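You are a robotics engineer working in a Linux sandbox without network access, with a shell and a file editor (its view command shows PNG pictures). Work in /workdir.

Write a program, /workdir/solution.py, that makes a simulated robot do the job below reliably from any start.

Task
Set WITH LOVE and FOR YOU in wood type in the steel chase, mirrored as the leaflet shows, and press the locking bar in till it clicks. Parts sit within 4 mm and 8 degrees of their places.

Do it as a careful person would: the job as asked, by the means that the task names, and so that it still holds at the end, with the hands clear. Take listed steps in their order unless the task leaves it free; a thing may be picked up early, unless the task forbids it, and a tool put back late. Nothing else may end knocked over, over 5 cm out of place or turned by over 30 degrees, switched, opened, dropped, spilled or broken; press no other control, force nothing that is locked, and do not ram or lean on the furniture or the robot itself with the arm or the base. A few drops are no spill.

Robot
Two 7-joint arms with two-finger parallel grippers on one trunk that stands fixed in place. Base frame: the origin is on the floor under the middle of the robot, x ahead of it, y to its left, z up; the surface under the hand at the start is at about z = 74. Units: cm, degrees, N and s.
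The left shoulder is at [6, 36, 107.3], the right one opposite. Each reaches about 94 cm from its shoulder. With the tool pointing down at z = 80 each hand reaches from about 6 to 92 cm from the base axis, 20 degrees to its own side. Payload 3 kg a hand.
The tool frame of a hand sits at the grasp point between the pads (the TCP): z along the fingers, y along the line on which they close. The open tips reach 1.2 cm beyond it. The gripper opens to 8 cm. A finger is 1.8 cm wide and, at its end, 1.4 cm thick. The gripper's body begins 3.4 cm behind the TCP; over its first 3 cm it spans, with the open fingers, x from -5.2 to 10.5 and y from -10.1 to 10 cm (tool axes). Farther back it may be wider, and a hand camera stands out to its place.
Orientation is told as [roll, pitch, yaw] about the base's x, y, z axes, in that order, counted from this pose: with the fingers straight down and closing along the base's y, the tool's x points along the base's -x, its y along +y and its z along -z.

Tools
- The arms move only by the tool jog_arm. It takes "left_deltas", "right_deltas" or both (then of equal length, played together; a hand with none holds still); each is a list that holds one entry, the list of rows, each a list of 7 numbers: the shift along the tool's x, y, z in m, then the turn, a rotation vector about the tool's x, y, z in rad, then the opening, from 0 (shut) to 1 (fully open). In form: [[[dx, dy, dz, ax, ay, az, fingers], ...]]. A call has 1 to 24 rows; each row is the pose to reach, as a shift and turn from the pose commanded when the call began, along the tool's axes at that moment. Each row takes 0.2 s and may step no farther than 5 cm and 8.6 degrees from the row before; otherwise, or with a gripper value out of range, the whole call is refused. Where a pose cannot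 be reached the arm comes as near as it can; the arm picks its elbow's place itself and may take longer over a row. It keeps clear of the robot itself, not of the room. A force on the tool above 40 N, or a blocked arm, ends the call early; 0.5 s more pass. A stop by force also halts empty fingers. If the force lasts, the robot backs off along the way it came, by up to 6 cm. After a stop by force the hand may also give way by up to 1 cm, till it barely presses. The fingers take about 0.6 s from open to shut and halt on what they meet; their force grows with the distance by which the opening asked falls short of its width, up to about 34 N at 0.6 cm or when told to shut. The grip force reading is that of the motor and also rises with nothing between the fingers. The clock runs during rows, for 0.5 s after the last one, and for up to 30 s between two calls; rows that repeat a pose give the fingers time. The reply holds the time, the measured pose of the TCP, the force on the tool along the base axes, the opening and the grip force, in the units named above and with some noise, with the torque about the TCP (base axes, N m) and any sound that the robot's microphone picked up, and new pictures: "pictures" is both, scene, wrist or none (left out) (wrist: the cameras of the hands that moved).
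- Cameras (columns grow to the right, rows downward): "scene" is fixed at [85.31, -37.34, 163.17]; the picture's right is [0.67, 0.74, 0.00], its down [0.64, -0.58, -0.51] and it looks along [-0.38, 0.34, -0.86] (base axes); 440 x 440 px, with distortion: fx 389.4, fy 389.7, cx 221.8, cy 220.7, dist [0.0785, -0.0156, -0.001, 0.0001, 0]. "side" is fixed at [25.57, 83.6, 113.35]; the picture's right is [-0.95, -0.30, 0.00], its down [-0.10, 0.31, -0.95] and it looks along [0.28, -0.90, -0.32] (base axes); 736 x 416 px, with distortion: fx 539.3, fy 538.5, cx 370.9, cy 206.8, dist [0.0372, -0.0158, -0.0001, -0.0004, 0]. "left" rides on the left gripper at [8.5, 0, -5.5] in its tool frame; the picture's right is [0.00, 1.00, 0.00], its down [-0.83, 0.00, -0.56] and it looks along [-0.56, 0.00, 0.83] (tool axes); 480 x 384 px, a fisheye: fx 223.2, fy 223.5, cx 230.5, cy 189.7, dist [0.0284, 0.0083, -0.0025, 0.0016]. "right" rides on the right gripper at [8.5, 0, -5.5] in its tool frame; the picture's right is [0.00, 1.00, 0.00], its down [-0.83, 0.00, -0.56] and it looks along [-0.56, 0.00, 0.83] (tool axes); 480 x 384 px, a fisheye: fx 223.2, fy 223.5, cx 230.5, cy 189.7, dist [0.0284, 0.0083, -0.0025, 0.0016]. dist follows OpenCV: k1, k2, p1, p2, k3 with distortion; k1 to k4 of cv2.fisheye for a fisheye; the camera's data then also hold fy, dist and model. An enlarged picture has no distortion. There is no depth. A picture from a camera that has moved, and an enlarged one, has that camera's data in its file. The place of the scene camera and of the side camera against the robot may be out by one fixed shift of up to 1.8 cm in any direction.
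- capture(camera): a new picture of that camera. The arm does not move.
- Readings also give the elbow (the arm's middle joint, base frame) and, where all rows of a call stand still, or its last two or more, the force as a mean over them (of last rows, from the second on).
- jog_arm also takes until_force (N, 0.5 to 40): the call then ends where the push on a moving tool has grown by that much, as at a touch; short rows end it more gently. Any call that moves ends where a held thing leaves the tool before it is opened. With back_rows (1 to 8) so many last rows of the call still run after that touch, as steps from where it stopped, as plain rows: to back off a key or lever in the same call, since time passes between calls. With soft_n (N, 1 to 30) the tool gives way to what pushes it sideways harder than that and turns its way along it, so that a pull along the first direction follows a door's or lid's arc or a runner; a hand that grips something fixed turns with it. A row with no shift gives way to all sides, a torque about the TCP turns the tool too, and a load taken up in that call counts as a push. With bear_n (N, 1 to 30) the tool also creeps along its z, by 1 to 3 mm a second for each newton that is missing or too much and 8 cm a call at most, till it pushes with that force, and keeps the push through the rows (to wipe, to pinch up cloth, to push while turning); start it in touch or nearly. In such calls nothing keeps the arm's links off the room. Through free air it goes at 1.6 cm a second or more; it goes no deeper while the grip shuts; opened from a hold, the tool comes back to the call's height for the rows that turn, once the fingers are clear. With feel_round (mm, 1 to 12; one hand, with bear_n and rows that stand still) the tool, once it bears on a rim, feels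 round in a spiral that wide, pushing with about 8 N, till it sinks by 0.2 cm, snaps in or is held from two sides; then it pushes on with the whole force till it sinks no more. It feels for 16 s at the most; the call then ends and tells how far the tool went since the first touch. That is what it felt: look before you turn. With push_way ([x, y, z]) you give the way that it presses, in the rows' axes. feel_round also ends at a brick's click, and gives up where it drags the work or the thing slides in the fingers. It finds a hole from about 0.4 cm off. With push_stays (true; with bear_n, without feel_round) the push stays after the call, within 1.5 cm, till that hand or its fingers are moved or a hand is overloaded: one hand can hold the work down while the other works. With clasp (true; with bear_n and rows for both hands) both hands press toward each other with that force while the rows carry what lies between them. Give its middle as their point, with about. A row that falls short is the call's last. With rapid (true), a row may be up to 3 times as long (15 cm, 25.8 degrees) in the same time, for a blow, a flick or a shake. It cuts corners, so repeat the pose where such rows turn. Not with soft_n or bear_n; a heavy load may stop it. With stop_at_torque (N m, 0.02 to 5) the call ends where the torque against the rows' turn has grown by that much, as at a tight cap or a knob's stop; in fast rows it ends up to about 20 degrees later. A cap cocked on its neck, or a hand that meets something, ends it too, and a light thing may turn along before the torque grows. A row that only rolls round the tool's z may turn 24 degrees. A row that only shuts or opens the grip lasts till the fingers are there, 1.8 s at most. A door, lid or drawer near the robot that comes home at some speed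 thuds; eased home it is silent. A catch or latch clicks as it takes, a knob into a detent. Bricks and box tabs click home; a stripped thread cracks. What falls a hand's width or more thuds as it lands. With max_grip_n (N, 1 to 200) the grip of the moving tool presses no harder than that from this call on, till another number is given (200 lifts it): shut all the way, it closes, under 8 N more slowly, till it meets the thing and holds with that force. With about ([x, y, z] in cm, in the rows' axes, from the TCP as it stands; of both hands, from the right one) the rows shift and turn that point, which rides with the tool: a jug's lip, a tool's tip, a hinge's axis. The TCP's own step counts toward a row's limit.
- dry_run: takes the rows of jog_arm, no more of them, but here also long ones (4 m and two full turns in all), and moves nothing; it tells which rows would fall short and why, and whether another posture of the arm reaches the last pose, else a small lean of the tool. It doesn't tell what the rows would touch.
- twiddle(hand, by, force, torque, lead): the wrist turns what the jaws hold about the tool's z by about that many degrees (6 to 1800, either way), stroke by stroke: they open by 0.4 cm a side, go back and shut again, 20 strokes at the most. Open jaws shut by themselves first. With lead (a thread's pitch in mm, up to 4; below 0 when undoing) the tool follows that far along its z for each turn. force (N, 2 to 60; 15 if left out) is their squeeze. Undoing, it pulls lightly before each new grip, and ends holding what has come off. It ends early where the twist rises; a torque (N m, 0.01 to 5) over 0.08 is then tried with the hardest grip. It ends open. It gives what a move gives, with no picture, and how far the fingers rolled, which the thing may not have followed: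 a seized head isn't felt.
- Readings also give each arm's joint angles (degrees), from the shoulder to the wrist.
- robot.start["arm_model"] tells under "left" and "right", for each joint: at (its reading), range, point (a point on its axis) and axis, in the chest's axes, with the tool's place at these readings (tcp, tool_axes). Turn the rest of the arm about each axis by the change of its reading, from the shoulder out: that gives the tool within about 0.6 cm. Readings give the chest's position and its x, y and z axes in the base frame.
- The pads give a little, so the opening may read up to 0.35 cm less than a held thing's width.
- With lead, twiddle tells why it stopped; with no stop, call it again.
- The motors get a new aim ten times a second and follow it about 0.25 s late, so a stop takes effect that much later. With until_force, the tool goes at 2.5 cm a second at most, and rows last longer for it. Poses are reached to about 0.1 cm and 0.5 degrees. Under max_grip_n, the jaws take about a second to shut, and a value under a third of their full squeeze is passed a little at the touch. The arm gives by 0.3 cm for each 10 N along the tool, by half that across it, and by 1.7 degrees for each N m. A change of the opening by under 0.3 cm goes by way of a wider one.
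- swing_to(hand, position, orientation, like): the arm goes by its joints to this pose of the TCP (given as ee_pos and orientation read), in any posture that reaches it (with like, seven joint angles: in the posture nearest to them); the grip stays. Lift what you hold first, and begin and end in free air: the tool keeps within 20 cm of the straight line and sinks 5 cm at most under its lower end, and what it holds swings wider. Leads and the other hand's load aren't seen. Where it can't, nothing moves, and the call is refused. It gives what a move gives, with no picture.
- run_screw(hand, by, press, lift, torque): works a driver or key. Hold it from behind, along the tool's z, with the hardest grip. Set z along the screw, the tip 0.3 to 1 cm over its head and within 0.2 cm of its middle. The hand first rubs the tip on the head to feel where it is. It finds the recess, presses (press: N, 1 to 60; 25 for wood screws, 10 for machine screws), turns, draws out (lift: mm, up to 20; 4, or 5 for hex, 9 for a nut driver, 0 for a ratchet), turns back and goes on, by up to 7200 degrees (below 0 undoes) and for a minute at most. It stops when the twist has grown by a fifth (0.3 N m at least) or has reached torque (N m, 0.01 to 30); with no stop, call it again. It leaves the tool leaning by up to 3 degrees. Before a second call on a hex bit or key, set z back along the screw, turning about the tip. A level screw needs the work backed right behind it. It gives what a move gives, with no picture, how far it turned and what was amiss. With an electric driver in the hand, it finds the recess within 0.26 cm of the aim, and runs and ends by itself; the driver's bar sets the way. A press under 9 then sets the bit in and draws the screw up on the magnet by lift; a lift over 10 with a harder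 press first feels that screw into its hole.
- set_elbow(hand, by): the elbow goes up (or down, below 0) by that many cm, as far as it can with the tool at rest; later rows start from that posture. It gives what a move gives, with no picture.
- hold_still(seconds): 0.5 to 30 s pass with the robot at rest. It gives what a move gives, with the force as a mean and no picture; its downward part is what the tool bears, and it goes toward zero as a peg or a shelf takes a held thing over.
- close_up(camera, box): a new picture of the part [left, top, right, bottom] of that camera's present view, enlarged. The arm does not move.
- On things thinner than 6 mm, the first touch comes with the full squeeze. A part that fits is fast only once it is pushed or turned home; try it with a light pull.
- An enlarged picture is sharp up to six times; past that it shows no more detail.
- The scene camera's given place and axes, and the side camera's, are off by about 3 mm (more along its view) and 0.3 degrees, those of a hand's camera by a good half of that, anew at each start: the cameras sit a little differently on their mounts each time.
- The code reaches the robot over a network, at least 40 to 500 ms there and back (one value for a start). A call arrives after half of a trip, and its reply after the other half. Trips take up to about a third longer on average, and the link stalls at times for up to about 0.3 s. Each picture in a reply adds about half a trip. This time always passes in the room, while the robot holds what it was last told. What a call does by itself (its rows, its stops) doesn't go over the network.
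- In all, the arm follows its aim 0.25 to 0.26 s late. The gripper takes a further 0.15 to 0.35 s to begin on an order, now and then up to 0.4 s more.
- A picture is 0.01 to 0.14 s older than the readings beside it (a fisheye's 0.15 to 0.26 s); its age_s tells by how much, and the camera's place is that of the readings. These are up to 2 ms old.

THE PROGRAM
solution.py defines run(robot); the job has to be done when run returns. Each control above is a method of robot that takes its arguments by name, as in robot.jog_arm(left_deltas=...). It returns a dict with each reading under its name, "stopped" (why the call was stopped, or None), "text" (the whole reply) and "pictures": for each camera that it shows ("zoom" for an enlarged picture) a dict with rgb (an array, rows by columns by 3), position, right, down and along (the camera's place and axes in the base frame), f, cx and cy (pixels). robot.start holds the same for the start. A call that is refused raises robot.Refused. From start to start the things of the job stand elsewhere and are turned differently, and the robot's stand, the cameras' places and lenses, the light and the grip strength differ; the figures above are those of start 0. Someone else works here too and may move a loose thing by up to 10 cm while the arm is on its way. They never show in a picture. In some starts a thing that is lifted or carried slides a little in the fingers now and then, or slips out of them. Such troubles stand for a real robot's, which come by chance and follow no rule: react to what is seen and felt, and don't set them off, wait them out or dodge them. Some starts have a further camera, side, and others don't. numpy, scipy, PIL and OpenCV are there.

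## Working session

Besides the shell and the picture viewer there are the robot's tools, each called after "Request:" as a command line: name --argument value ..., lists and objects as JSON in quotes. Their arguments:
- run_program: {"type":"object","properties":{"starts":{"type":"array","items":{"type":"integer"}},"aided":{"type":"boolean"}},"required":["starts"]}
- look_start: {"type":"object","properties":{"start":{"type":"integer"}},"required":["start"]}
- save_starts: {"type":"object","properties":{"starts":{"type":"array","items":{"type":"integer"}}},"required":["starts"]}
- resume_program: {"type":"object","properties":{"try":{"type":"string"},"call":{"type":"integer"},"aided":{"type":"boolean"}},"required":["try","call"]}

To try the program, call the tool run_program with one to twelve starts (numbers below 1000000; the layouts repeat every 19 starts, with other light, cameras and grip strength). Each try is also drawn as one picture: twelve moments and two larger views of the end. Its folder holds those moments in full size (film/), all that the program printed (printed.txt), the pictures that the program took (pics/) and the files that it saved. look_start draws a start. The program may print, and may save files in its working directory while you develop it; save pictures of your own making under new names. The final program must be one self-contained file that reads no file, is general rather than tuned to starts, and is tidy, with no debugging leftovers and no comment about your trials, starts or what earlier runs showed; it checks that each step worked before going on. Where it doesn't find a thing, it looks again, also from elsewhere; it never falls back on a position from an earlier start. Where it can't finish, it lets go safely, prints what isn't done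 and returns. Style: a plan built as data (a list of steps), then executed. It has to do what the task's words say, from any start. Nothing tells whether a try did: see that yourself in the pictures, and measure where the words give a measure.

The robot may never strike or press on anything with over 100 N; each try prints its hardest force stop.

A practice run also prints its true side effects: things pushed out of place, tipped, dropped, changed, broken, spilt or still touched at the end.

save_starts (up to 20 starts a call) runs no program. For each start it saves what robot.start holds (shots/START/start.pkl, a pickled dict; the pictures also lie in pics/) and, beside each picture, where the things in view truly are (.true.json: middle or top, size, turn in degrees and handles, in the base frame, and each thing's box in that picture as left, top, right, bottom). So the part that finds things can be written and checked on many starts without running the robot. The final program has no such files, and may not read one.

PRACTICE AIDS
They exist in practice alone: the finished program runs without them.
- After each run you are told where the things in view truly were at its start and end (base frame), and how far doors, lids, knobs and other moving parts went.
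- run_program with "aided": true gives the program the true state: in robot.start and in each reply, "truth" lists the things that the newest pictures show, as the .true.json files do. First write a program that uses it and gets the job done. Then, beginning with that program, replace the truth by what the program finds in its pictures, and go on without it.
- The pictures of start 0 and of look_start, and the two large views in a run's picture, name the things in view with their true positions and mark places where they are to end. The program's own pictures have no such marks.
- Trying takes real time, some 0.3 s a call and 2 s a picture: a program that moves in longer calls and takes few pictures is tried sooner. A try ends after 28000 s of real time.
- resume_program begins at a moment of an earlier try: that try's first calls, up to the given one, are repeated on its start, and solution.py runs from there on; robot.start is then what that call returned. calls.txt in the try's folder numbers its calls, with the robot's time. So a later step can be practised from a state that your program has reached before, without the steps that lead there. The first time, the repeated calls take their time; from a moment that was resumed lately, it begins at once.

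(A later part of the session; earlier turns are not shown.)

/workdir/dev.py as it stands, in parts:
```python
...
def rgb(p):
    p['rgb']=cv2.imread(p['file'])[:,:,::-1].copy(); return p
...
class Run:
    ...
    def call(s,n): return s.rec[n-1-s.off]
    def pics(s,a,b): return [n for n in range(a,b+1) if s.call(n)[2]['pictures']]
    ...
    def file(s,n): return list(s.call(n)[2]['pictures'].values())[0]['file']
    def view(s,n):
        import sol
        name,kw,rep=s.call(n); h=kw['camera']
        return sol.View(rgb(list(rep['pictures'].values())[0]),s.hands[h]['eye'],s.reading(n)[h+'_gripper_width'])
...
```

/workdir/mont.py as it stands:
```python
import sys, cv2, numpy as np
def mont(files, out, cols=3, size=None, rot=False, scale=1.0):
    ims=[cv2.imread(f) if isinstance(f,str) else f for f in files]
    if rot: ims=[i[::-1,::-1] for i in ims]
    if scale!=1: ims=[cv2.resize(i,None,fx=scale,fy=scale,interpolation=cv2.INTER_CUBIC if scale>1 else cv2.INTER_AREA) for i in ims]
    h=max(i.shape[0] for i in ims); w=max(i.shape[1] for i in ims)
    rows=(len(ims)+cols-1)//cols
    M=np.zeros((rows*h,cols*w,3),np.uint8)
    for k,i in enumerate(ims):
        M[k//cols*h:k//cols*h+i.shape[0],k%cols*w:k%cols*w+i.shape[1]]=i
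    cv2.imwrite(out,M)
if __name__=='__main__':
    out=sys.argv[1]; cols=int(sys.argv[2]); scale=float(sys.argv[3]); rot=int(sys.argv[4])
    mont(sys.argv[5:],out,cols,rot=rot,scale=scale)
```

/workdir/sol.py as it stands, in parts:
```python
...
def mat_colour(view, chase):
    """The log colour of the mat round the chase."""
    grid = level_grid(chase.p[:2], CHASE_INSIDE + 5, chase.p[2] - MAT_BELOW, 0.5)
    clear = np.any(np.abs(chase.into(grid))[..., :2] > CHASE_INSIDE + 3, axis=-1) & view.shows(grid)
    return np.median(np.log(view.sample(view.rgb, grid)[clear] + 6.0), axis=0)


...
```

```bash
cd /workdir; cut -c1-200 runs/010_start2/log.txt | grep -v '^.\{14\}     [A-Za-z]' | head -90; for s in 0 3; do echo; grep -E "chase \[.*(yaw|array)|mat slab" runs/010_start$s/log.txt | head -3| cut -c1-250;  awk '/STEP 0/{exit} /study|  = |      [a-zA-Z]/' runs/010_start$s/log.txt | cut -c15-170; done
```

```text
[   0    0.0] > find_fixtures
[   5    7.5] chase [52.75 -4.75 76.1 ] yaw0.0 lean0.0 roll0.0 leaflet slab@[80.48  1.49 83.76] [16.  22.5  8. ] x[ 0.51 -0.04  0.86]
[   5    7.5] > measure_chase
[  34   46.5] chase [53.27 -4.52 76.23] -0.2250197566218631 [(array([ 0.06,  0.06, -0.22]), array([-0.02,  0.1 ,  0.05])), (array([-0.01,  0.17, -0.01]), array([-0.05,  0.18,  0.22]))]
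[  34   46.5] > survey
[  81   84.1]  > study slab@[ 27.27 -54.51  75.53] [1.5 1.5 1.4] x[1. 0. 0.]
[  88  113.6]     dry right hand would fall short: row 1, 2 (row 1: the arm would meet the robot's body; short by 1.7 cm and 34.0 degrees; another posture of the arm reaches the last pose)
[  89  113.6]     dry right hand would fall short: row 1, 2 (row 1: the arm would meet the robot's body; short by 1.3 cm and 26.0 degrees; another posture of the arm reaches the last pose)
[  90  113.6]     dry right hand would fall short: row 1, 2 (row 1: the arm would meet the robot's body; short by 1.9 cm and 40.0 degrees; another posture of the arm reaches the last pose)
[  94  117.9]     dry right hand would fall short: row 2 (row 2: joint 4, 7 at its end (1 is at the shoulder); short by 0.2 cm and 3.0 degrees; another posture of the arm reaches the last pose)
[  95  117.9]     dry right hand would fall short: row 1, 2 (row 1: the arm would meet the robot's body; short by 0.9 cm and 19.0 degrees; another posture of the arm reaches the last pose)
[  98  122.2]  = [] mf 0.38
[  98  122.2]  > study L@[ 32.55 -10.33  75.38] tilt90 yaw100.6 rivE(1),F(1),F(1),E(1),L(1)
[  99  122.2]     dry right hand would fall short: row 1, 2 (row 1: joint 4, 7 at its end (1 is at the shoulder); short by 23.4 cm and 42.0 degrees; another posture of the arm reaches the last pose)
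[ 100  122.2]     dry right hand would fall short: row 1, 2 (row 1: joint 4, 7 at its end (1 is at the shoulder); short by 23.0 cm and 52.0 degrees; another posture of the arm reaches the last pose)
[ 101  122.2]     dry right hand would fall short: row 1, 2 (row 1: joint 4, 7 at its end (1 is at the shoulder); short by 22.5 cm and 42.0 degrees; another posture of the arm reaches the last pose)
[ 102  122.2]     dry right hand would fall short: row 1, 2 (row 1: joint 4, 7 at its end (1 is at the shoulder); short by 22.4 cm and 52.0 degrees; another posture of the arm reaches the last pose)
[ 103  122.2]     dry right hand would fall short: row 1, 2 (row 1: joint 4, 7 at its end (1 is at the shoulder); short by 23.5 cm and 42.0 degrees; another posture of the arm reaches the last pose)
[ 104  122.2]     dry right hand would fall short: row 1, 2 (row 1: joint 4, 7 at its end (1 is at the shoulder); short by 23.1 cm and 52.0 degrees; another posture of the arm reaches the last pose)
[ 105  122.2]     dry right hand would fall short: row 1, 2 (row 1: joint 4, 7 at its end (1 is at the shoulder); short by 21.9 cm and 42.0 degrees; another posture of the arm reaches the last pose)
[ 106  122.2]     dry right hand would fall short: row 1, 2 (row 1: joint 4, 7 at its end (1 is at the shoulder); short by 22.2 cm and 52.0 degrees; another posture of the arm reaches the last pose)
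[ 107  122.2]     dry right hand would fall short: row 1, 2 (row 1: joint 4, 7 at its end (1 is at the shoulder); short by 21.7 cm and 32.0 degrees; another posture of the arm reaches the last pose)
[ 108  122.2]     dry right hand would fall short: row 1, 2 (row 1: joint 4, 7 at its end (1 is at the shoulder); short by 23.0 cm and 42.0 degrees; another posture of the arm reaches the last pose)
[ 109  122.2]     dry right hand would fall short: row 1, 2 (row 1: joint 4, 7 at its end (1 is at the shoulder); short by 23.0 cm and 52.0 degrees; another posture of the arm reaches the last pose)
[ 110  122.2]     dry right hand would fall short: row 1, 2, 3 (row 1: joint 4, 7 at its end (1 is at the shoulder); short by 14.3 cm and 58.0 degrees; another posture of the arm reaches the last pose
[ 111  122.2]     dry right hand would fall short: row 1, 2, 3, 4 (row 1: joint 4, 7 at its end (1 is at the shoulder); short by 10.6 cm and 49.0 degrees; another posture of the arm reaches the last p
[ 112  122.2]     dry right hand would fall short: row 1, 2, 3 (row 1: joint 4, 7 at its end (1 is at the shoulder); short by 14.5 cm and 51.0 degrees; another posture of the arm reaches the last pose
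[ 113  122.2]     dry right hand would fall short: row 1, 2, 3 (row 1: joint 4, 7 at its end (1 is at the shoulder); short by 15.0 cm and 58.0 degrees; another posture of the arm reaches the last pose
[ 114  122.2]     dry right hand would fall short: row 1, 2, 3, 4 (row 1: joint 4, 7 at its end (1 is at the shoulder); short by 11.3 cm and 49.0 degrees; another posture of the arm reaches the last p
[ 115  122.2]     dry right hand would fall short: row 1, 2, 3 (row 1: joint 4, 7 at its end (1 is at the shoulder); short by 15.0 cm and 51.0 degrees; another posture of the arm reaches the last pose
[ 116  122.2]     dry right hand would fall short: row 1, 2, 3 (row 1: joint 4, 7 at its end (1 is at the shoulder); short by 14.3 cm and 58.0 degrees; another posture of the arm reaches the last pose
[ 117  122.2]     dry right hand would fall short: row 1, 2, 3, 4 (row 1: joint 4, 7 at its end (1 is at the shoulder); short by 10.7 cm and 49.0 degrees; another posture of the arm reaches the last p
[ 118  122.2]     dry right hand would fall short: row 1, 2, 3 (row 1: joint 4, 7 at its end (1 is at the shoulder); short by 14.6 cm and 51.0 degrees; another posture of the arm reaches the last pose
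[ 119  122.2]     dry right hand would fall short: row 1, 2, 3 (row 1: joint 4, 7 at its end (1 is at the shoulder); short by 15.6 cm and 58.0 degrees; another posture of the arm reaches the last pose
[ 120  122.2]     dry right hand would fall short: row 1, 2, 3, 4 (row 1: joint 4, 7 at its end (1 is at the shoulder); short by 11.8 cm and 49.0 degrees; another posture of the arm reaches the last p
[ 121  122.2]     dry right hand would fall short: row 1, 2, 3 (row 1: joint 4, 7 at its end (1 is at the shoulder); short by 15.4 cm and 51.0 degrees; another posture of the arm reaches the last pose
[ 122  122.2]     dry right hand would fall short: row 1, 2, 3 (row 1: joint 4, 7 at its end (1 is at the shoulder); short by 15.4 cm and 58.0 degrees; another posture of the arm reaches the last pose
[ 123  122.2]     dry right hand would fall short: row 1, 2, 3, 4 (row 1: joint 4, 7 at its end (1 is at the shoulder); short by 11.6 cm and 49.0 degrees; another posture of the arm reaches the last p
[ 124  122.2]     dry right hand would fall short: row 1, 2, 3 (row 1: joint 4, 7 at its end (1 is at the shoulder); short by 15.4 cm and 51.0 degrees; another posture of the arm reaches the last pose
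[ 125  122.2]     dry right hand would fall short: row 1, 2, 3, 4, 5 (row 1: joint 4, 7 at its end (1 is at the shoulder); short by 8.7 cm and 52.0 degrees; another posture of the arm reaches the last
[ 126  122.2]     dry right hand would fall short: row 1, 2, 3, 4, 5 (row 1: the arm would meet the robot's body; short by 8.1 cm and 52.0 degrees; another posture of the arm reaches the last pose)
[ 127  122.2]     dry right hand would fall short: row 1, 2, 3, 4, 5 (row 1: joint 4, 7 at its end (1 is at the shoulder); short by 8.6 cm and 49.0 degrees; another posture of the arm reaches the last
[ 128  122.2]     dry right hand would fall short: row 1, 2, 3, 4, 5 (row 1: joint 4, 7 at its end (1 is at the shoulder); short by 9.1 cm and 52.0 degrees; another posture of the arm reaches the last
[ 129  122.2]     dry right hand would fall short: row 1, 2, 3, 4, 5 (row 1: joint 4, 7 at its end (1 is at the shoulder); short by 9.1 cm and 57.0 degrees; another posture of the arm reaches the last
[ 130  122.2]     dry right hand would fall short: row 1, 2, 3, 4, 5 (row 1: joint 4, 7 at its end (1 is at the shoulder); short by 9.1 cm and 49.0 degrees; another posture of the arm reaches the last
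[ 131  122.2]     dry right hand would fall short: row 1, 2, 3, 4, 5 (row 1: joint 4, 7 at its end (1 is at the shoulder); short by 8.7 cm and 52.0 degrees; another posture of the arm reaches the last
[ 132  122.2]     dry right hand would fall short: row 1, 2, 3, 4, 5 (row 1: the arm would meet the robot's body; short by 8.1 cm and 52.0 degrees; another posture of the arm reaches the last pose)
[ 133  122.2]     dry right hand would fall short: row 1, 2, 3, 4, 5 (row 1: joint 4, 7 at its end (1 is at the shoulder); short by 8.6 cm and 49.0 degrees; another posture of the arm reaches the last
[ 134  122.2]     dry right hand would fall short: row 1, 2, 3, 4, 5 (row 1: joint 4, 7 at its end (1 is at the shoulder); short by 9.4 cm and 52.0 degrees; another posture of the arm reaches the last
[ 135  122.2]     dry right hand would fall short: row 1, 2, 3, 4, 5 (row 1: joint 4, 7 at its end (1 is at the shoulder); short by 9.3 cm and 57.0 degrees; another posture of the arm reaches the last
[ 136  122.2]     dry right hand would fall short: row 1, 2, 3, 4, 5 (row 1: joint 4, 7 at its end (1 is at the shoulder); short by 9.5 cm and 49.0 degrees; another posture of the arm reaches the last
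[ 137  122.2]     dry right hand would fall short: row 1, 2, 3, 4, 5 (row 1: joint 4, 7 at its end (1 is at the shoulder); short by 9.3 cm and 52.0 degrees; another posture of the arm reaches the last
[ 138  122.2]     dry right hand would fall short: row 1, 2, 3, 4, 5 (row 1: joint 4, 7 at its end (1 is at the shoulder); short by 9.3 cm and 57.0 degrees; another posture of the arm reaches the last
[ 139  122.2]     dry right hand would fall short: row 1, 2, 3, 4, 5 (row 1: joint 4, 7 at its end (1 is at the shoulder); short by 9.3 cm and 49.0 degrees; another posture of the arm reaches the last
[ 140  122.2]     dry right hand would fall short: row 1, 2, 3, 4, 5, 6 (row 1: the arm would meet the robot's body; short by 7.6 cm and 57.0 degrees; another posture of the arm reaches the last pose)
[ 141  122.2]     dry right hand would fall short: row 1, 2, 3, 4, 5, 6, 7 (row 1: the arm would meet the robot's body; short by 6.4 cm and 50.0 degrees; another posture of the arm reaches the last po
[ 142  122.2]     dry right hand would fall short: row 1, 2, 3, 4, 5, 6 (row 1: the arm would meet the robot's body; short by 7.3 cm and 52.0 degrees; another posture of the arm reaches the last pose)
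[ 143  122.2]     dry right hand would fall short: row 1, 2, 3, 4, 5, 6 (row 1: the arm would meet the robot's body; short by 7.2 cm and 57.0 degrees; another posture of the arm reaches the last pose)
[ 144  122.2]     dry right hand would fall short: row 1, 2, 3, 4, 5, 6 (row 1: the arm would meet the robot's body; short by 7.0 cm and 52.0 degrees; another posture of the arm reaches the last pose)
[ 145  122.2]     dry right hand would fall short: row 1, 2, 3, 4, 5, 6 (row 1: the arm would meet the robot's body; short by 7.6 cm and 57.0 degrees; another posture of the arm reaches the last pose)
[ 146  122.2]     dry right hand would fall short: row 1, 2, 3, 4, 5, 6, 7 (row 1: the arm would meet the robot's body; short by 6.5 cm and 50.0 degrees; another posture of the arm reaches the last po
[ 147  122.2]     dry right hand would fall short: row 1, 2, 3, 4, 5, 6 (row 1: the arm would meet the robot's body; short by 7.3 cm and 52.0 degrees; another posture of the arm reaches the last pose)
[ 148  122.2]     dry right hand would fall short: row 1, 2, 3, 4, 5, 6 (row 1: the arm would meet the robot's body; short by 7.0 cm and 57.0 degrees; another posture of the arm reaches the last pose)
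[ 149  122.2]     dry right hand would fall short: row 1, 2, 3, 4, 5, 6 (row 1: the arm would meet the robot's body; short by 6.9 cm and 52.0 degrees; another posture of the arm reaches the last pose)
[ 150  122.2]     dry right hand would fall short: row 1, 2, 3, 4, 5, 6 (row 1: the arm would meet the robot's body; short by 7.4 cm and 57.0 degrees; another posture of the arm reaches the last pose)
[ 151  122.2]     dry right hand would fall short: row 1, 2, 3, 4, 5, 6 (row 1: the arm would meet the robot's body; short by 7.2 cm and 52.0 degrees; another posture of the arm reaches the last pose)
[ 151  122.2]  = [] mf 0.38
[ 151  122.2]  > study slab@[41.52 16.74 75.53] [1.5 1.5 1.4] x[1. 0. 0.]
[ 164  151.8]  = [] mf 0.38
[ 164  151.8]  > study H@[46.25 27.5  75.74] tilt24 yaw42.3
[ 176  164.9]  = [H@[46.18 27.52 75.65] tilt25 yaw42.3] mf 0.11
[ 176  164.9]  > study Y@[40.32 28.77 75.17] tilt90 yaw124.7 rivY(1),R(1),V(1),V(1),R(1)
[ 188  179.0]  = [O@[40.21 28.74 75.22] tilt90 yaw77.1 rivU(1),U(1)] mf 0.07
[ 188  179.0]  > study Y@[54.35 29.17 75.17] tilt90 yaw-167.9 rivY(1),T(1),T(1),S(1),R(1)
[ 200  193.0]  = [O@[54.31 29.24 75.22] tilt90 yaw-103.7 rivR(1),U(1),U(1)] mf 0.06
[ 200  193.0] mat slab@[47.16 -4.83 74.58] [11.98 12.18  0.45] x[ 1. -0.  0.]
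[ 200  193.0] ==== STEP 0 spacing bar [-0.94  0.  ]
[ 201  193.0] > pick left spacing bar@[42.84 -4.47 75.63] tilt0 yaw90.4 take [42.83 -3.47 76.53] yaw-89.6 lean0.0 roll0.0 open2.2 leave [52.34 -3.51 76.83] yaw-90.2 lean-0.0 roll0.0
[ 203  200.0]  > confirm left spacing bar@[42.84 -4.47 75.63] tilt0 yaw90.4
[ 204  200.0]  = True spacing bar@[42.85 -4.49 75.63] tilt0 yaw90.8 in chase [-10.42  -0.01  -0.6 ] mf 0.00
[ 207  205.3]    jog {'until_force': 3.0} [42.79 -3.37 76.57] [  0.2   0.2 -89. ] F [ 0.8 -0.9  0.1] w 2.21 
[ 215  214.5] in hand: moved [ 0.   -0.02 -0.  ] [-0.   -0.27 -0.02] w 1.52 mf 0.0 0.0
[ 219  220.9]   jog {'until_force': 3.0} [52.29 -3.47 77.73] [ -0.2   0.2 -90.1] F [-0.5 -0.4  1. ] w 1.52 stopped in row 9 (left hand): the force on the tool changed by as much as was asked; the c
[ 220  221.8] wiggle from 0.86 at [-0.13  0.08  0.86]
[ 221  226.5]   jog {'bear_n': 4} [52.33 -3.61 76.88] [ -0.1   0.4 -90.2] F [-0.3  4.4  3.4] w 1.52 
[ 222  228.0]   jog {'bear_n': 4} [52.35 -3.62 76.92] [  0.5   0.3 -90.2] F [ 0.7 -0.4 -0.1] w 1.52 
[ 222  228.0] wiggle -> True [ 0.   -0.06  0.02]
[ 226  233.2] > confirm left spacing bar@[52.34 -4.57 75.95] tilt1 yaw89.8
[ 227  233.2] = True spacing bar@[52.31 -4.55 75.93] tilt0 yaw89.7 in chase [-0.96 -0.04 -0.3 ] mf 0.00
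[ 227  233.2] ==== STEP 1 W [ 1.34 -7.66]

[   5    7.4] chase [63.   0.5 76.1] yaw0.0 lean0.0 roll0.0 leaflet slab@[92.48 -0.13 84.04] [16.  22.5  8. ] x[ 0.5  -0.    0.87]
[  34   48.1] chase [63.29  0.52 76.2 ] -0.2977587126019127 [(array([ 0.  , -0.09,  0.19]), array([-0.15,  0.01,  0.17])), (array([0.03, 0.02, 0.37]), array([0.29, 0.01, 0.33]))]
[ 159  199.5] mat slab@[60.41 10.1  74.55] [ 8.93 21.43  0.45] x[ 1.   -0.01  0.  ]
 > study slab@[ 37.29 -48.97  75.5 ] [1.5 1.5 1.4] x[1. 0. 0.]
 = [] mf 0.06
 > study space@[ 64.43 -32.89  74.79] tilt90 yaw-3.8
 = [space@[ 64.48 -32.84  74.79] tilt90 yaw33.4] mf 0.05
 > study slab@[75.79 -2.22 75.5 ] [1.5 1.5 1.4] x[1. 0. 0.]
 = [space@[75.7  -1.71 75.1 ] tilt0 yaw176.7] mf 0.06
 > study space@[75.56  1.09 74.79] tilt90 yaw-159.8
 = [I@[75.52  1.17 74.74] tilt90 yaw148.6] mf 0.05
 > study Y@[76.67 12.23 75.15] tilt90 yaw29.3 rivY(1),R(1),R(1),T(1),S(1)
 = [R@[76.67 12.26 75.15] tilt90 yaw-21.9 rivR(1),Y(1),V(1),Y(1),T(1)] mf 0.04
 > study H@[43.97 12.49 75.51] tilt28 yaw81.6
 = [H@[43.95 12.49 75.6 ] tilt26 yaw81.7] mf 0.07
     locking bar@[47.55  0.64 75.51] tilt0 yaw88.5
     spacing bar@[52.89  0.6  75.6 ] tilt0 yaw90.3
     A@[ 62.88 -15.05  75.95] tilt1 yaw-87.4
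     Y@[41.74  7.2  75.16] tilt0 yaw-62.6
     F@[ 41.5  -10.46  75.16] tilt0 yaw56.3
     W@[57.97 15.41 76.06] tilt0 yaw-17.5
     O@[61.5  26.71 76.06] tilt0 yaw-97.7
     L@[41.78 -2.7  75.16] tilt0 yaw-118.1
     O@[51.95 36.28 75.16] tilt0 yaw179.9
     L@[ 45.58 -15.14  75.93] tilt1 yaw112.4
     S@[ 62.9  -20.92  75.96] tilt1 yaw-84.0
     V@[ 53.15 -32.2   75.16] tilt0 yaw9.0
     T@[ 63.81 -36.25  75.16] tilt0 yaw169.6
     heart@[ 69.86 -21.01  75.97] tilt2 yaw-51.5
     O@[56.85 37.06 75.16] tilt0 yaw-155.0
     R@[43.22 24.64 75.16] tilt0 yaw-40.2
     heart@[66.84 38.1  75.16] tilt0 yaw43.0
     space@[ 64.48 -32.84  74.79] tilt90 yaw33.4
     space@[75.7  -1.71 75.1 ] tilt0 yaw176.7
     I@[75.52  1.17 74.74] tilt90 yaw148.6
     R@[76.67 12.26 75.15] tilt90 yaw-21.9 rivR(1),Y(1),V(1),Y(1),T(1)
     H@[43.95 12.49 75.6 ] tilt26 yaw81.7

[   5    6.6] chase [48.    0.25 76.1 ] yaw0.0 lean0.0 roll0.0 leaflet slab@[77.56  2.14 84.05] [16.  22.5  8. ] x[ 0.5  -0.01  0.87]
[  35   45.9] chase [48.35  0.53 76.18] 0.249700908871769 [(array([-0.06, -0.08,  0.46]), array([ 0.11,  0.18, -0.17])), (array([ 0.22, -0.21,  0.11]), array([-0.06, -0.21, -0.07]))]
[ 249  237.0] mat slab@[48.74  0.2  74.53] [ 5.73 11.11  0.45] x[ 1. -0.  0.]
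 > study slab@[ 23.1  -49.48  75.48] [1.5 1.5 1.4] x[1. 0. 0.]
 = [] mf 0.30
 > study slab@[ 55.1  -22.48  75.48] [1.5 1.5 1.4] x[1. 0. 0.]
 = [F@[ 54.61 -22.13  75.98] tilt0 yaw-49.5] mf 0.05
 > study A@[ 47.93 -15.05  75.99] tilt0 yaw-87.3 rivV(1)
 = [A@[ 47.92 -15.06  75.98] tilt0 yaw-87.3] mf 0.07
 > study V@[30.72 -4.31 75.86] tilt0 yaw-61.7 rivspace(0),space(-0)
 = [W@[30.51 -3.86 76.  ] tilt0 yaw-63.4] mf 0.07
 > study U@[33.84  8.51 75.83] tilt1 yaw103.7 rivV(1),O(1),space(-0)
 = [U@[33.69  8.68 76.  ] tilt0 yaw103.9] mf 0.06
 > study O@[28.03 13.41 74.9 ] tilt2 yaw-173.5 rivspace(-0),space(0),space(-0),space(0)
 = [O@[27.93 13.62 75.14] tilt0 yaw-172.4] mf 0.10
 > study slab@[41.85 20.52 75.48] [1.5 1.5 1.4] x[1. 0. 0.]
 = [H@[41.79 20.28 75.99] tilt0 yaw-11.5] mf 0.06
 > study slab@[47.85 23.02 75.48] [1.5 1.5 1.4] x[1. 0. 0.]
 = [O@[47.61 22.63 75.98] tilt0 yaw-157.9] mf 0.09
 > study O@[50.13 32.93 75.43] tilt32 yaw155.4
 = [] mf 0.09
     spacing bar@[37.95  0.64 75.42] tilt0 yaw91.2
     locking bar@[37.71 37.9  74.59] tilt2 yaw146.0
     space@[59.81  0.81 75.08] tilt0 yaw-166.1
     Y@[62.42 28.19 75.14] tilt0 yaw144.8
     heart@[38.55 13.32 75.97] tilt0 yaw166.2
     R@[34.85 26.82 75.95] tilt1 yaw49.6
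     L@[57.98  8.88 76.  ] tilt2 yaw88.5
     S@[ 48.   -20.91  76.  ] tilt1 yaw-83.8
     T@[ 62.74 -29.28  75.14] tilt0 yaw138.8
     L@[ 52.24 -35.81  75.14] tilt0 yaw117.3
     space@[ 39.97 -16.36  75.88] tilt2 yaw-164.2
     V@[ 31.05 -17.94  75.94] tilt1 yaw-160.8
     heart@[ 26.87 -23.13  75.14] tilt0 yaw-77.4
     F@[ 54.61 -22.13  75.98] tilt0 yaw-49.5
     A@[ 47.92 -15.06  75.98] tilt0 yaw-87.3
     W@[30.51 -3.86 76.  ] tilt0 yaw-63.4
     U@[33.69  8.68 76.  ] tilt0 yaw103.9
     O@[27.93 13.62 75.14] tilt0 yaw-172.4
     H@[41.79 20.28 75.99] tilt0 yaw-11.5
     O@[47.61 22.63 75.98] tilt0 yaw-157.9
     slab@[ 23.1  -49.48  75.48] [1.5 1.5 1.4] x[1. 0. 0.]
```

```bash
cd /workdir; python3 - <<'E'
from dev import *
import sol
np.set_printoptions(precision=2,suppress=True,linewidth=200)
ims=[]
for s in (0,2,3):
    r=Run(f'010_start{s}'); ch=r.bench.chase
    ns=[n for n in r.pics(1,90) if r.call(n)[0]=='capture'][:10]
    for n in ns:
        v=r.view(n); c=sol.mat_colour(v,ch); print(s,n,r.call(n)[1]['camera'],c.mean().round(2),c-c.mean(),np.log(np.percentile(v.rgb.mean(2),90)+6).round(2))
    if s==3: ims=[r.file(n) for n in ns[2:]]
mont(ims,'w/m.png',4,scale=0.8)
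E
```

```text
0 3 right 4.95 [ 0.06  0.02 -0.08] 5.52
0 5 right 4.98 [ 0.07  0.02 -0.08] 5.52
0 8 right 4.78 [ 0.06  0.02 -0.08] 5.52
0 24 left 4.4 [ 0.08  0.01 -0.1 ] 5.15
0 38 left 4.72 [ 0.09  0.01 -0.1 ] 5.24
0 46 left 4.66 [ 0.08  0.01 -0.1 ] 5.2
0 55 left 4.66 [ 0.08  0.02 -0.09] 5.16
0 65 right 4.97 [ 0.07  0.01 -0.08] 5.51
0 75 right 4.92 [ 0.06  0.02 -0.08] 5.48
0 82 right 4.93 [ 0.06  0.02 -0.08] 5.5
2 3 right 4.7 [ 0.12  0.03 -0.15] 5.3
2 5 right 4.77 [ 0.12  0.03 -0.15] 5.21
2 9 right 4.6 [ 0.11  0.03 -0.14] 5.21
2 24 left 4.54 [ 0.1   0.03 -0.12] 5.28
2 38 left 4.75 [ 0.11  0.02 -0.13] 5.33
2 46 left 4.81 [ 0.11  0.03 -0.13] 5.33
2 53 left 4.87 [ 0.1   0.03 -0.13] 5.34
2 62 right 4.64 [ 0.12  0.03 -0.15] 5.3
2 70 right 4.72 [ 0.11  0.03 -0.14] 5.36
2 77 right 4.76 [ 0.11  0.03 -0.15] 5.34
3 3 right 4.69 [ 0.06  0.02 -0.08] 5.3
3 5 right 4.7 [ 0.06  0.02 -0.08] 5.18
3 8 right 4.33 [ 0.06  0.02 -0.08] 5.16
3 25 left 4.33 [ 0.08  0.02 -0.09] 5.14
3 39 left 4.67 [ 0.07  0.02 -0.09] 5.19
3 47 left 4.72 [ 0.08  0.02 -0.09] 5.23
3 56 left 4.54 [ 0.07  0.02 -0.09] 5.08
3 67 right 4.62 [ 0.06  0.03 -0.08] 5.26
3 74 right 4.55 [ 0.06  0.03 -0.08] 5.21
3 82 right 4.72 [ 0.06  0.02 -0.08] 5.34
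```

View /workdir/w/m.png

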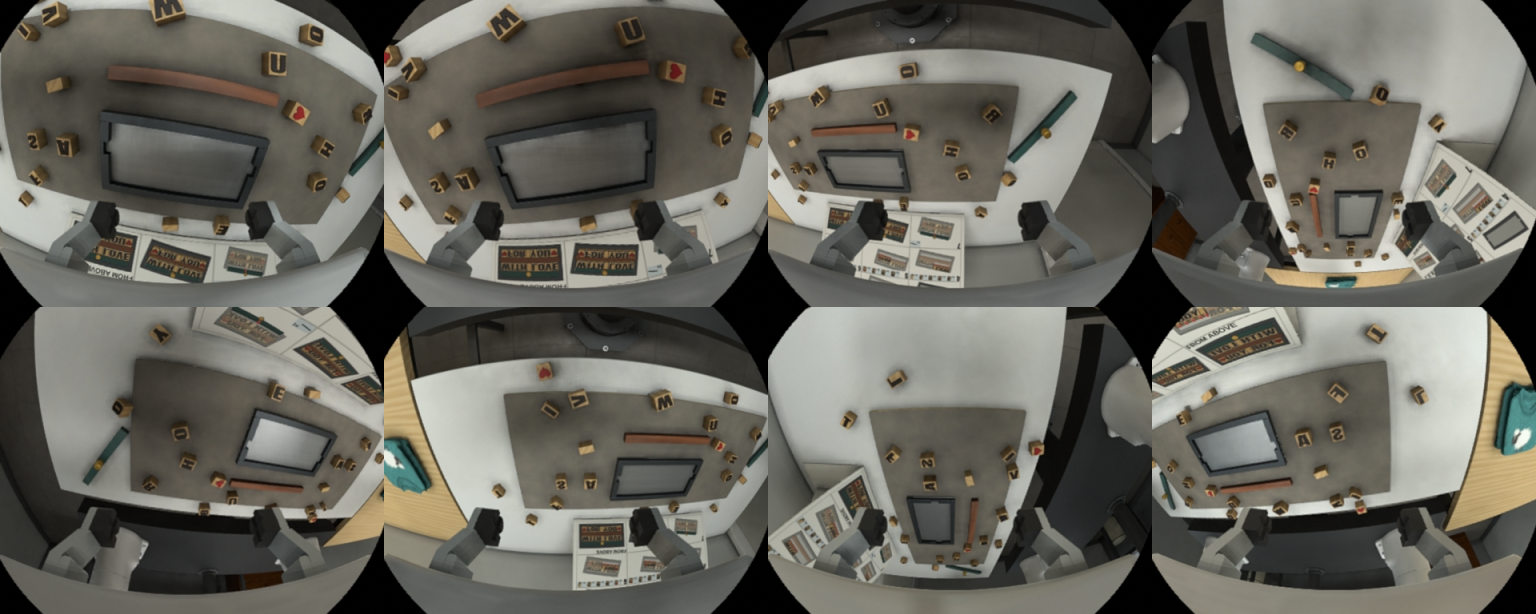

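```bash
cd /workdir && ls && wc -l src/*.py && cat src/a_base.py src/b_const.py
```

```text
build.py
dbg.py
dev.py
ed.py
mont.py
pics
runs
shots
sol.py
solution.py
src
start0
survey.py
t1.py
t10.py
t11.py
t12.py
t13.py
t2.py
t20.py
t21.py
t2b.py
t3.py
t4.py
t5.py
t6.py
t7.py
t8.py
t9.py
w
   84 src/a_base.py
   31 src/b_const.py
  195 src/c_view.py
  117 src/cc_fit.py
   71 src/d_chase.py
   27 src/e1.py
   17 src/e2.py
   26 src/e3.py
   16 src/e4.py
   47 src/e5.py
   55 src/explib.py
  131 src/f_bench.py
  227 src/g_type.py
  164 src/h_hand.py
  110 src/i_bench.py
  142 src/j_ways.py
  200 src/k_work.py
  254 src/l_set.py
 1914 total
import contextlib
import functools
import itertools
from dataclasses import dataclass, field, replace

import cv2
import numpy as np
from scipy.optimize import minimize
from scipy.spatial.transform import Rotation

UP = np.array([0.0, 0.0, 1.0])
DOWNWARD = np.diag([-1.0, 1.0, -1.0])  # the tool's axes at orientation [0, 0, 0]


class Trouble(Exception):
    """A step did not work out; the text says how."""


def turn(axis, degrees):
    return Rotation.from_euler(axis, degrees, degrees=True).as_matrix()


def from_rotvec(vector):
    return Rotation.from_rotvec(vector).as_matrix()


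def to_rotvec(matrix):
    return Rotation.from_matrix(matrix).as_rotvec()


def angle_between(a, b):
    """The turn in degrees that takes one set of axes to the other."""
    return np.degrees(np.arccos(np.clip((np.sum(a * b) - 1) / 2, -1, 1)))


def wrap(degrees):
    return (degrees + 180) % 360 - 180


def heading(vector):
    return np.degrees(np.arctan2(vector[1], vector[0]))


def unit(vector):
    return vector / np.linalg.norm(vector, axis=-1, keepdims=True)


def tool_axes(yaw, lean=0.0):
    """Fingers down at this yaw; a lean above zero raises the hand's camera."""
    return turn('z', yaw) @ DOWNWARD @ turn('y', lean)


@dataclass
class Pose:
    p: np.ndarray
    R: np.ndarray = field(default_factory=lambda: np.eye(3))

    def __matmul__(self, other):
        return Pose(self.p + self.R @ other.p, self.R @ other.R)

    def inverse(self):
        return Pose(-self.R.T @ self.p, self.R.T)

    def out(self, points):
        """Points of this frame, told in the outer frame."""
        return np.asarray(points, float) @ self.R.T + self.p

    def into(self, points):
        """Points of the outer frame, told in this frame."""
        return (np.asarray(points, float) - self.p) @ self.R

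    def shifted(self, by):
        return Pose(self.p + by, self.R)

    def raised(self, by):
        return self.shifted(UP * by)

    def backed(self, by):
        """A tool pose drawn back along its fingers."""
        return self.shifted(-self.R[:, 2] * by)


def box_corners(half):
    return np.array(list(itertools.product((-1, 1), repeat=3))) * half


# ---------------------------------------------------------------- the hand and the parts, in cm

TIP = 1.2            # the fingertips reach this far beyond the TCP
FINGER_WIDTH = 1.8
FINGER_THICKNESS = 1.4
FULL_OPENING = 8.0
GIVE = np.array([0.015, 0.015, 0.03])  # of the arm, for each newton along the tool's axes

# The chase's frame: origin in the middle, level with the top of its walls; x across the lines.
CHASE_INSIDE = np.array([4.42, 9.29])  # half sides
CHASE_WALL = 1.23
CHASE_DEPTH = 0.9
NOTCH_X, NOTCH_HALF, NOTCH_DEPTH = -0.94, 0.84, 0.72
MAT_BELOW, TABLE_BELOW = 1.2, 2.1      # under the top of the chase's walls
LEAFLET_HALF = np.array([16.0, 22.5, 8.0])  # up the sheet, across it, and into its stand

SPACING_BAR, LOCKING_BAR = 'spacing bar', 'locking bar'
BARS = {SPACING_BAR: ('brown', (19.9, 1.6, 1.2)), LOCKING_BAR: ('green', (18.4, 1.8, 1.2))}
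KNOB_WIDTH, KNOB_HEIGHT = 1.6, 2.0

TABLE_HEIGHT = 74.0  # roughly
FAR_LINE, NEAR_LINE, LOCKING_X = 1.34, -3.08, 3.48
HOVER = 6.0          # the hand looks at a thing from this far over its hold

# Where the left hand stands to look, from the chase: offset, yaw and lean. The right is mirrored.
CHASE_STATIONS = [((-3, 0, 13), 10, 10), ((0, 2, 14), 90, 0), ((-1, 0, 16), 90, 30), ((0, 0, 12), 170, 0)]
SURVEY_STATIONS = [((-16, 20, 22), 0), ((-5, 32, 22), 90), ((4, 22, 22), 170)]
# Where the TCP may stand, in the tool's axes, from a block that is studied.
STUDY_OFFSETS = np.array([(3, 0, -7), (0, 0, -8), (3, 0, -12), (-2, 0, -12), (0, 0, -18)], float)
```

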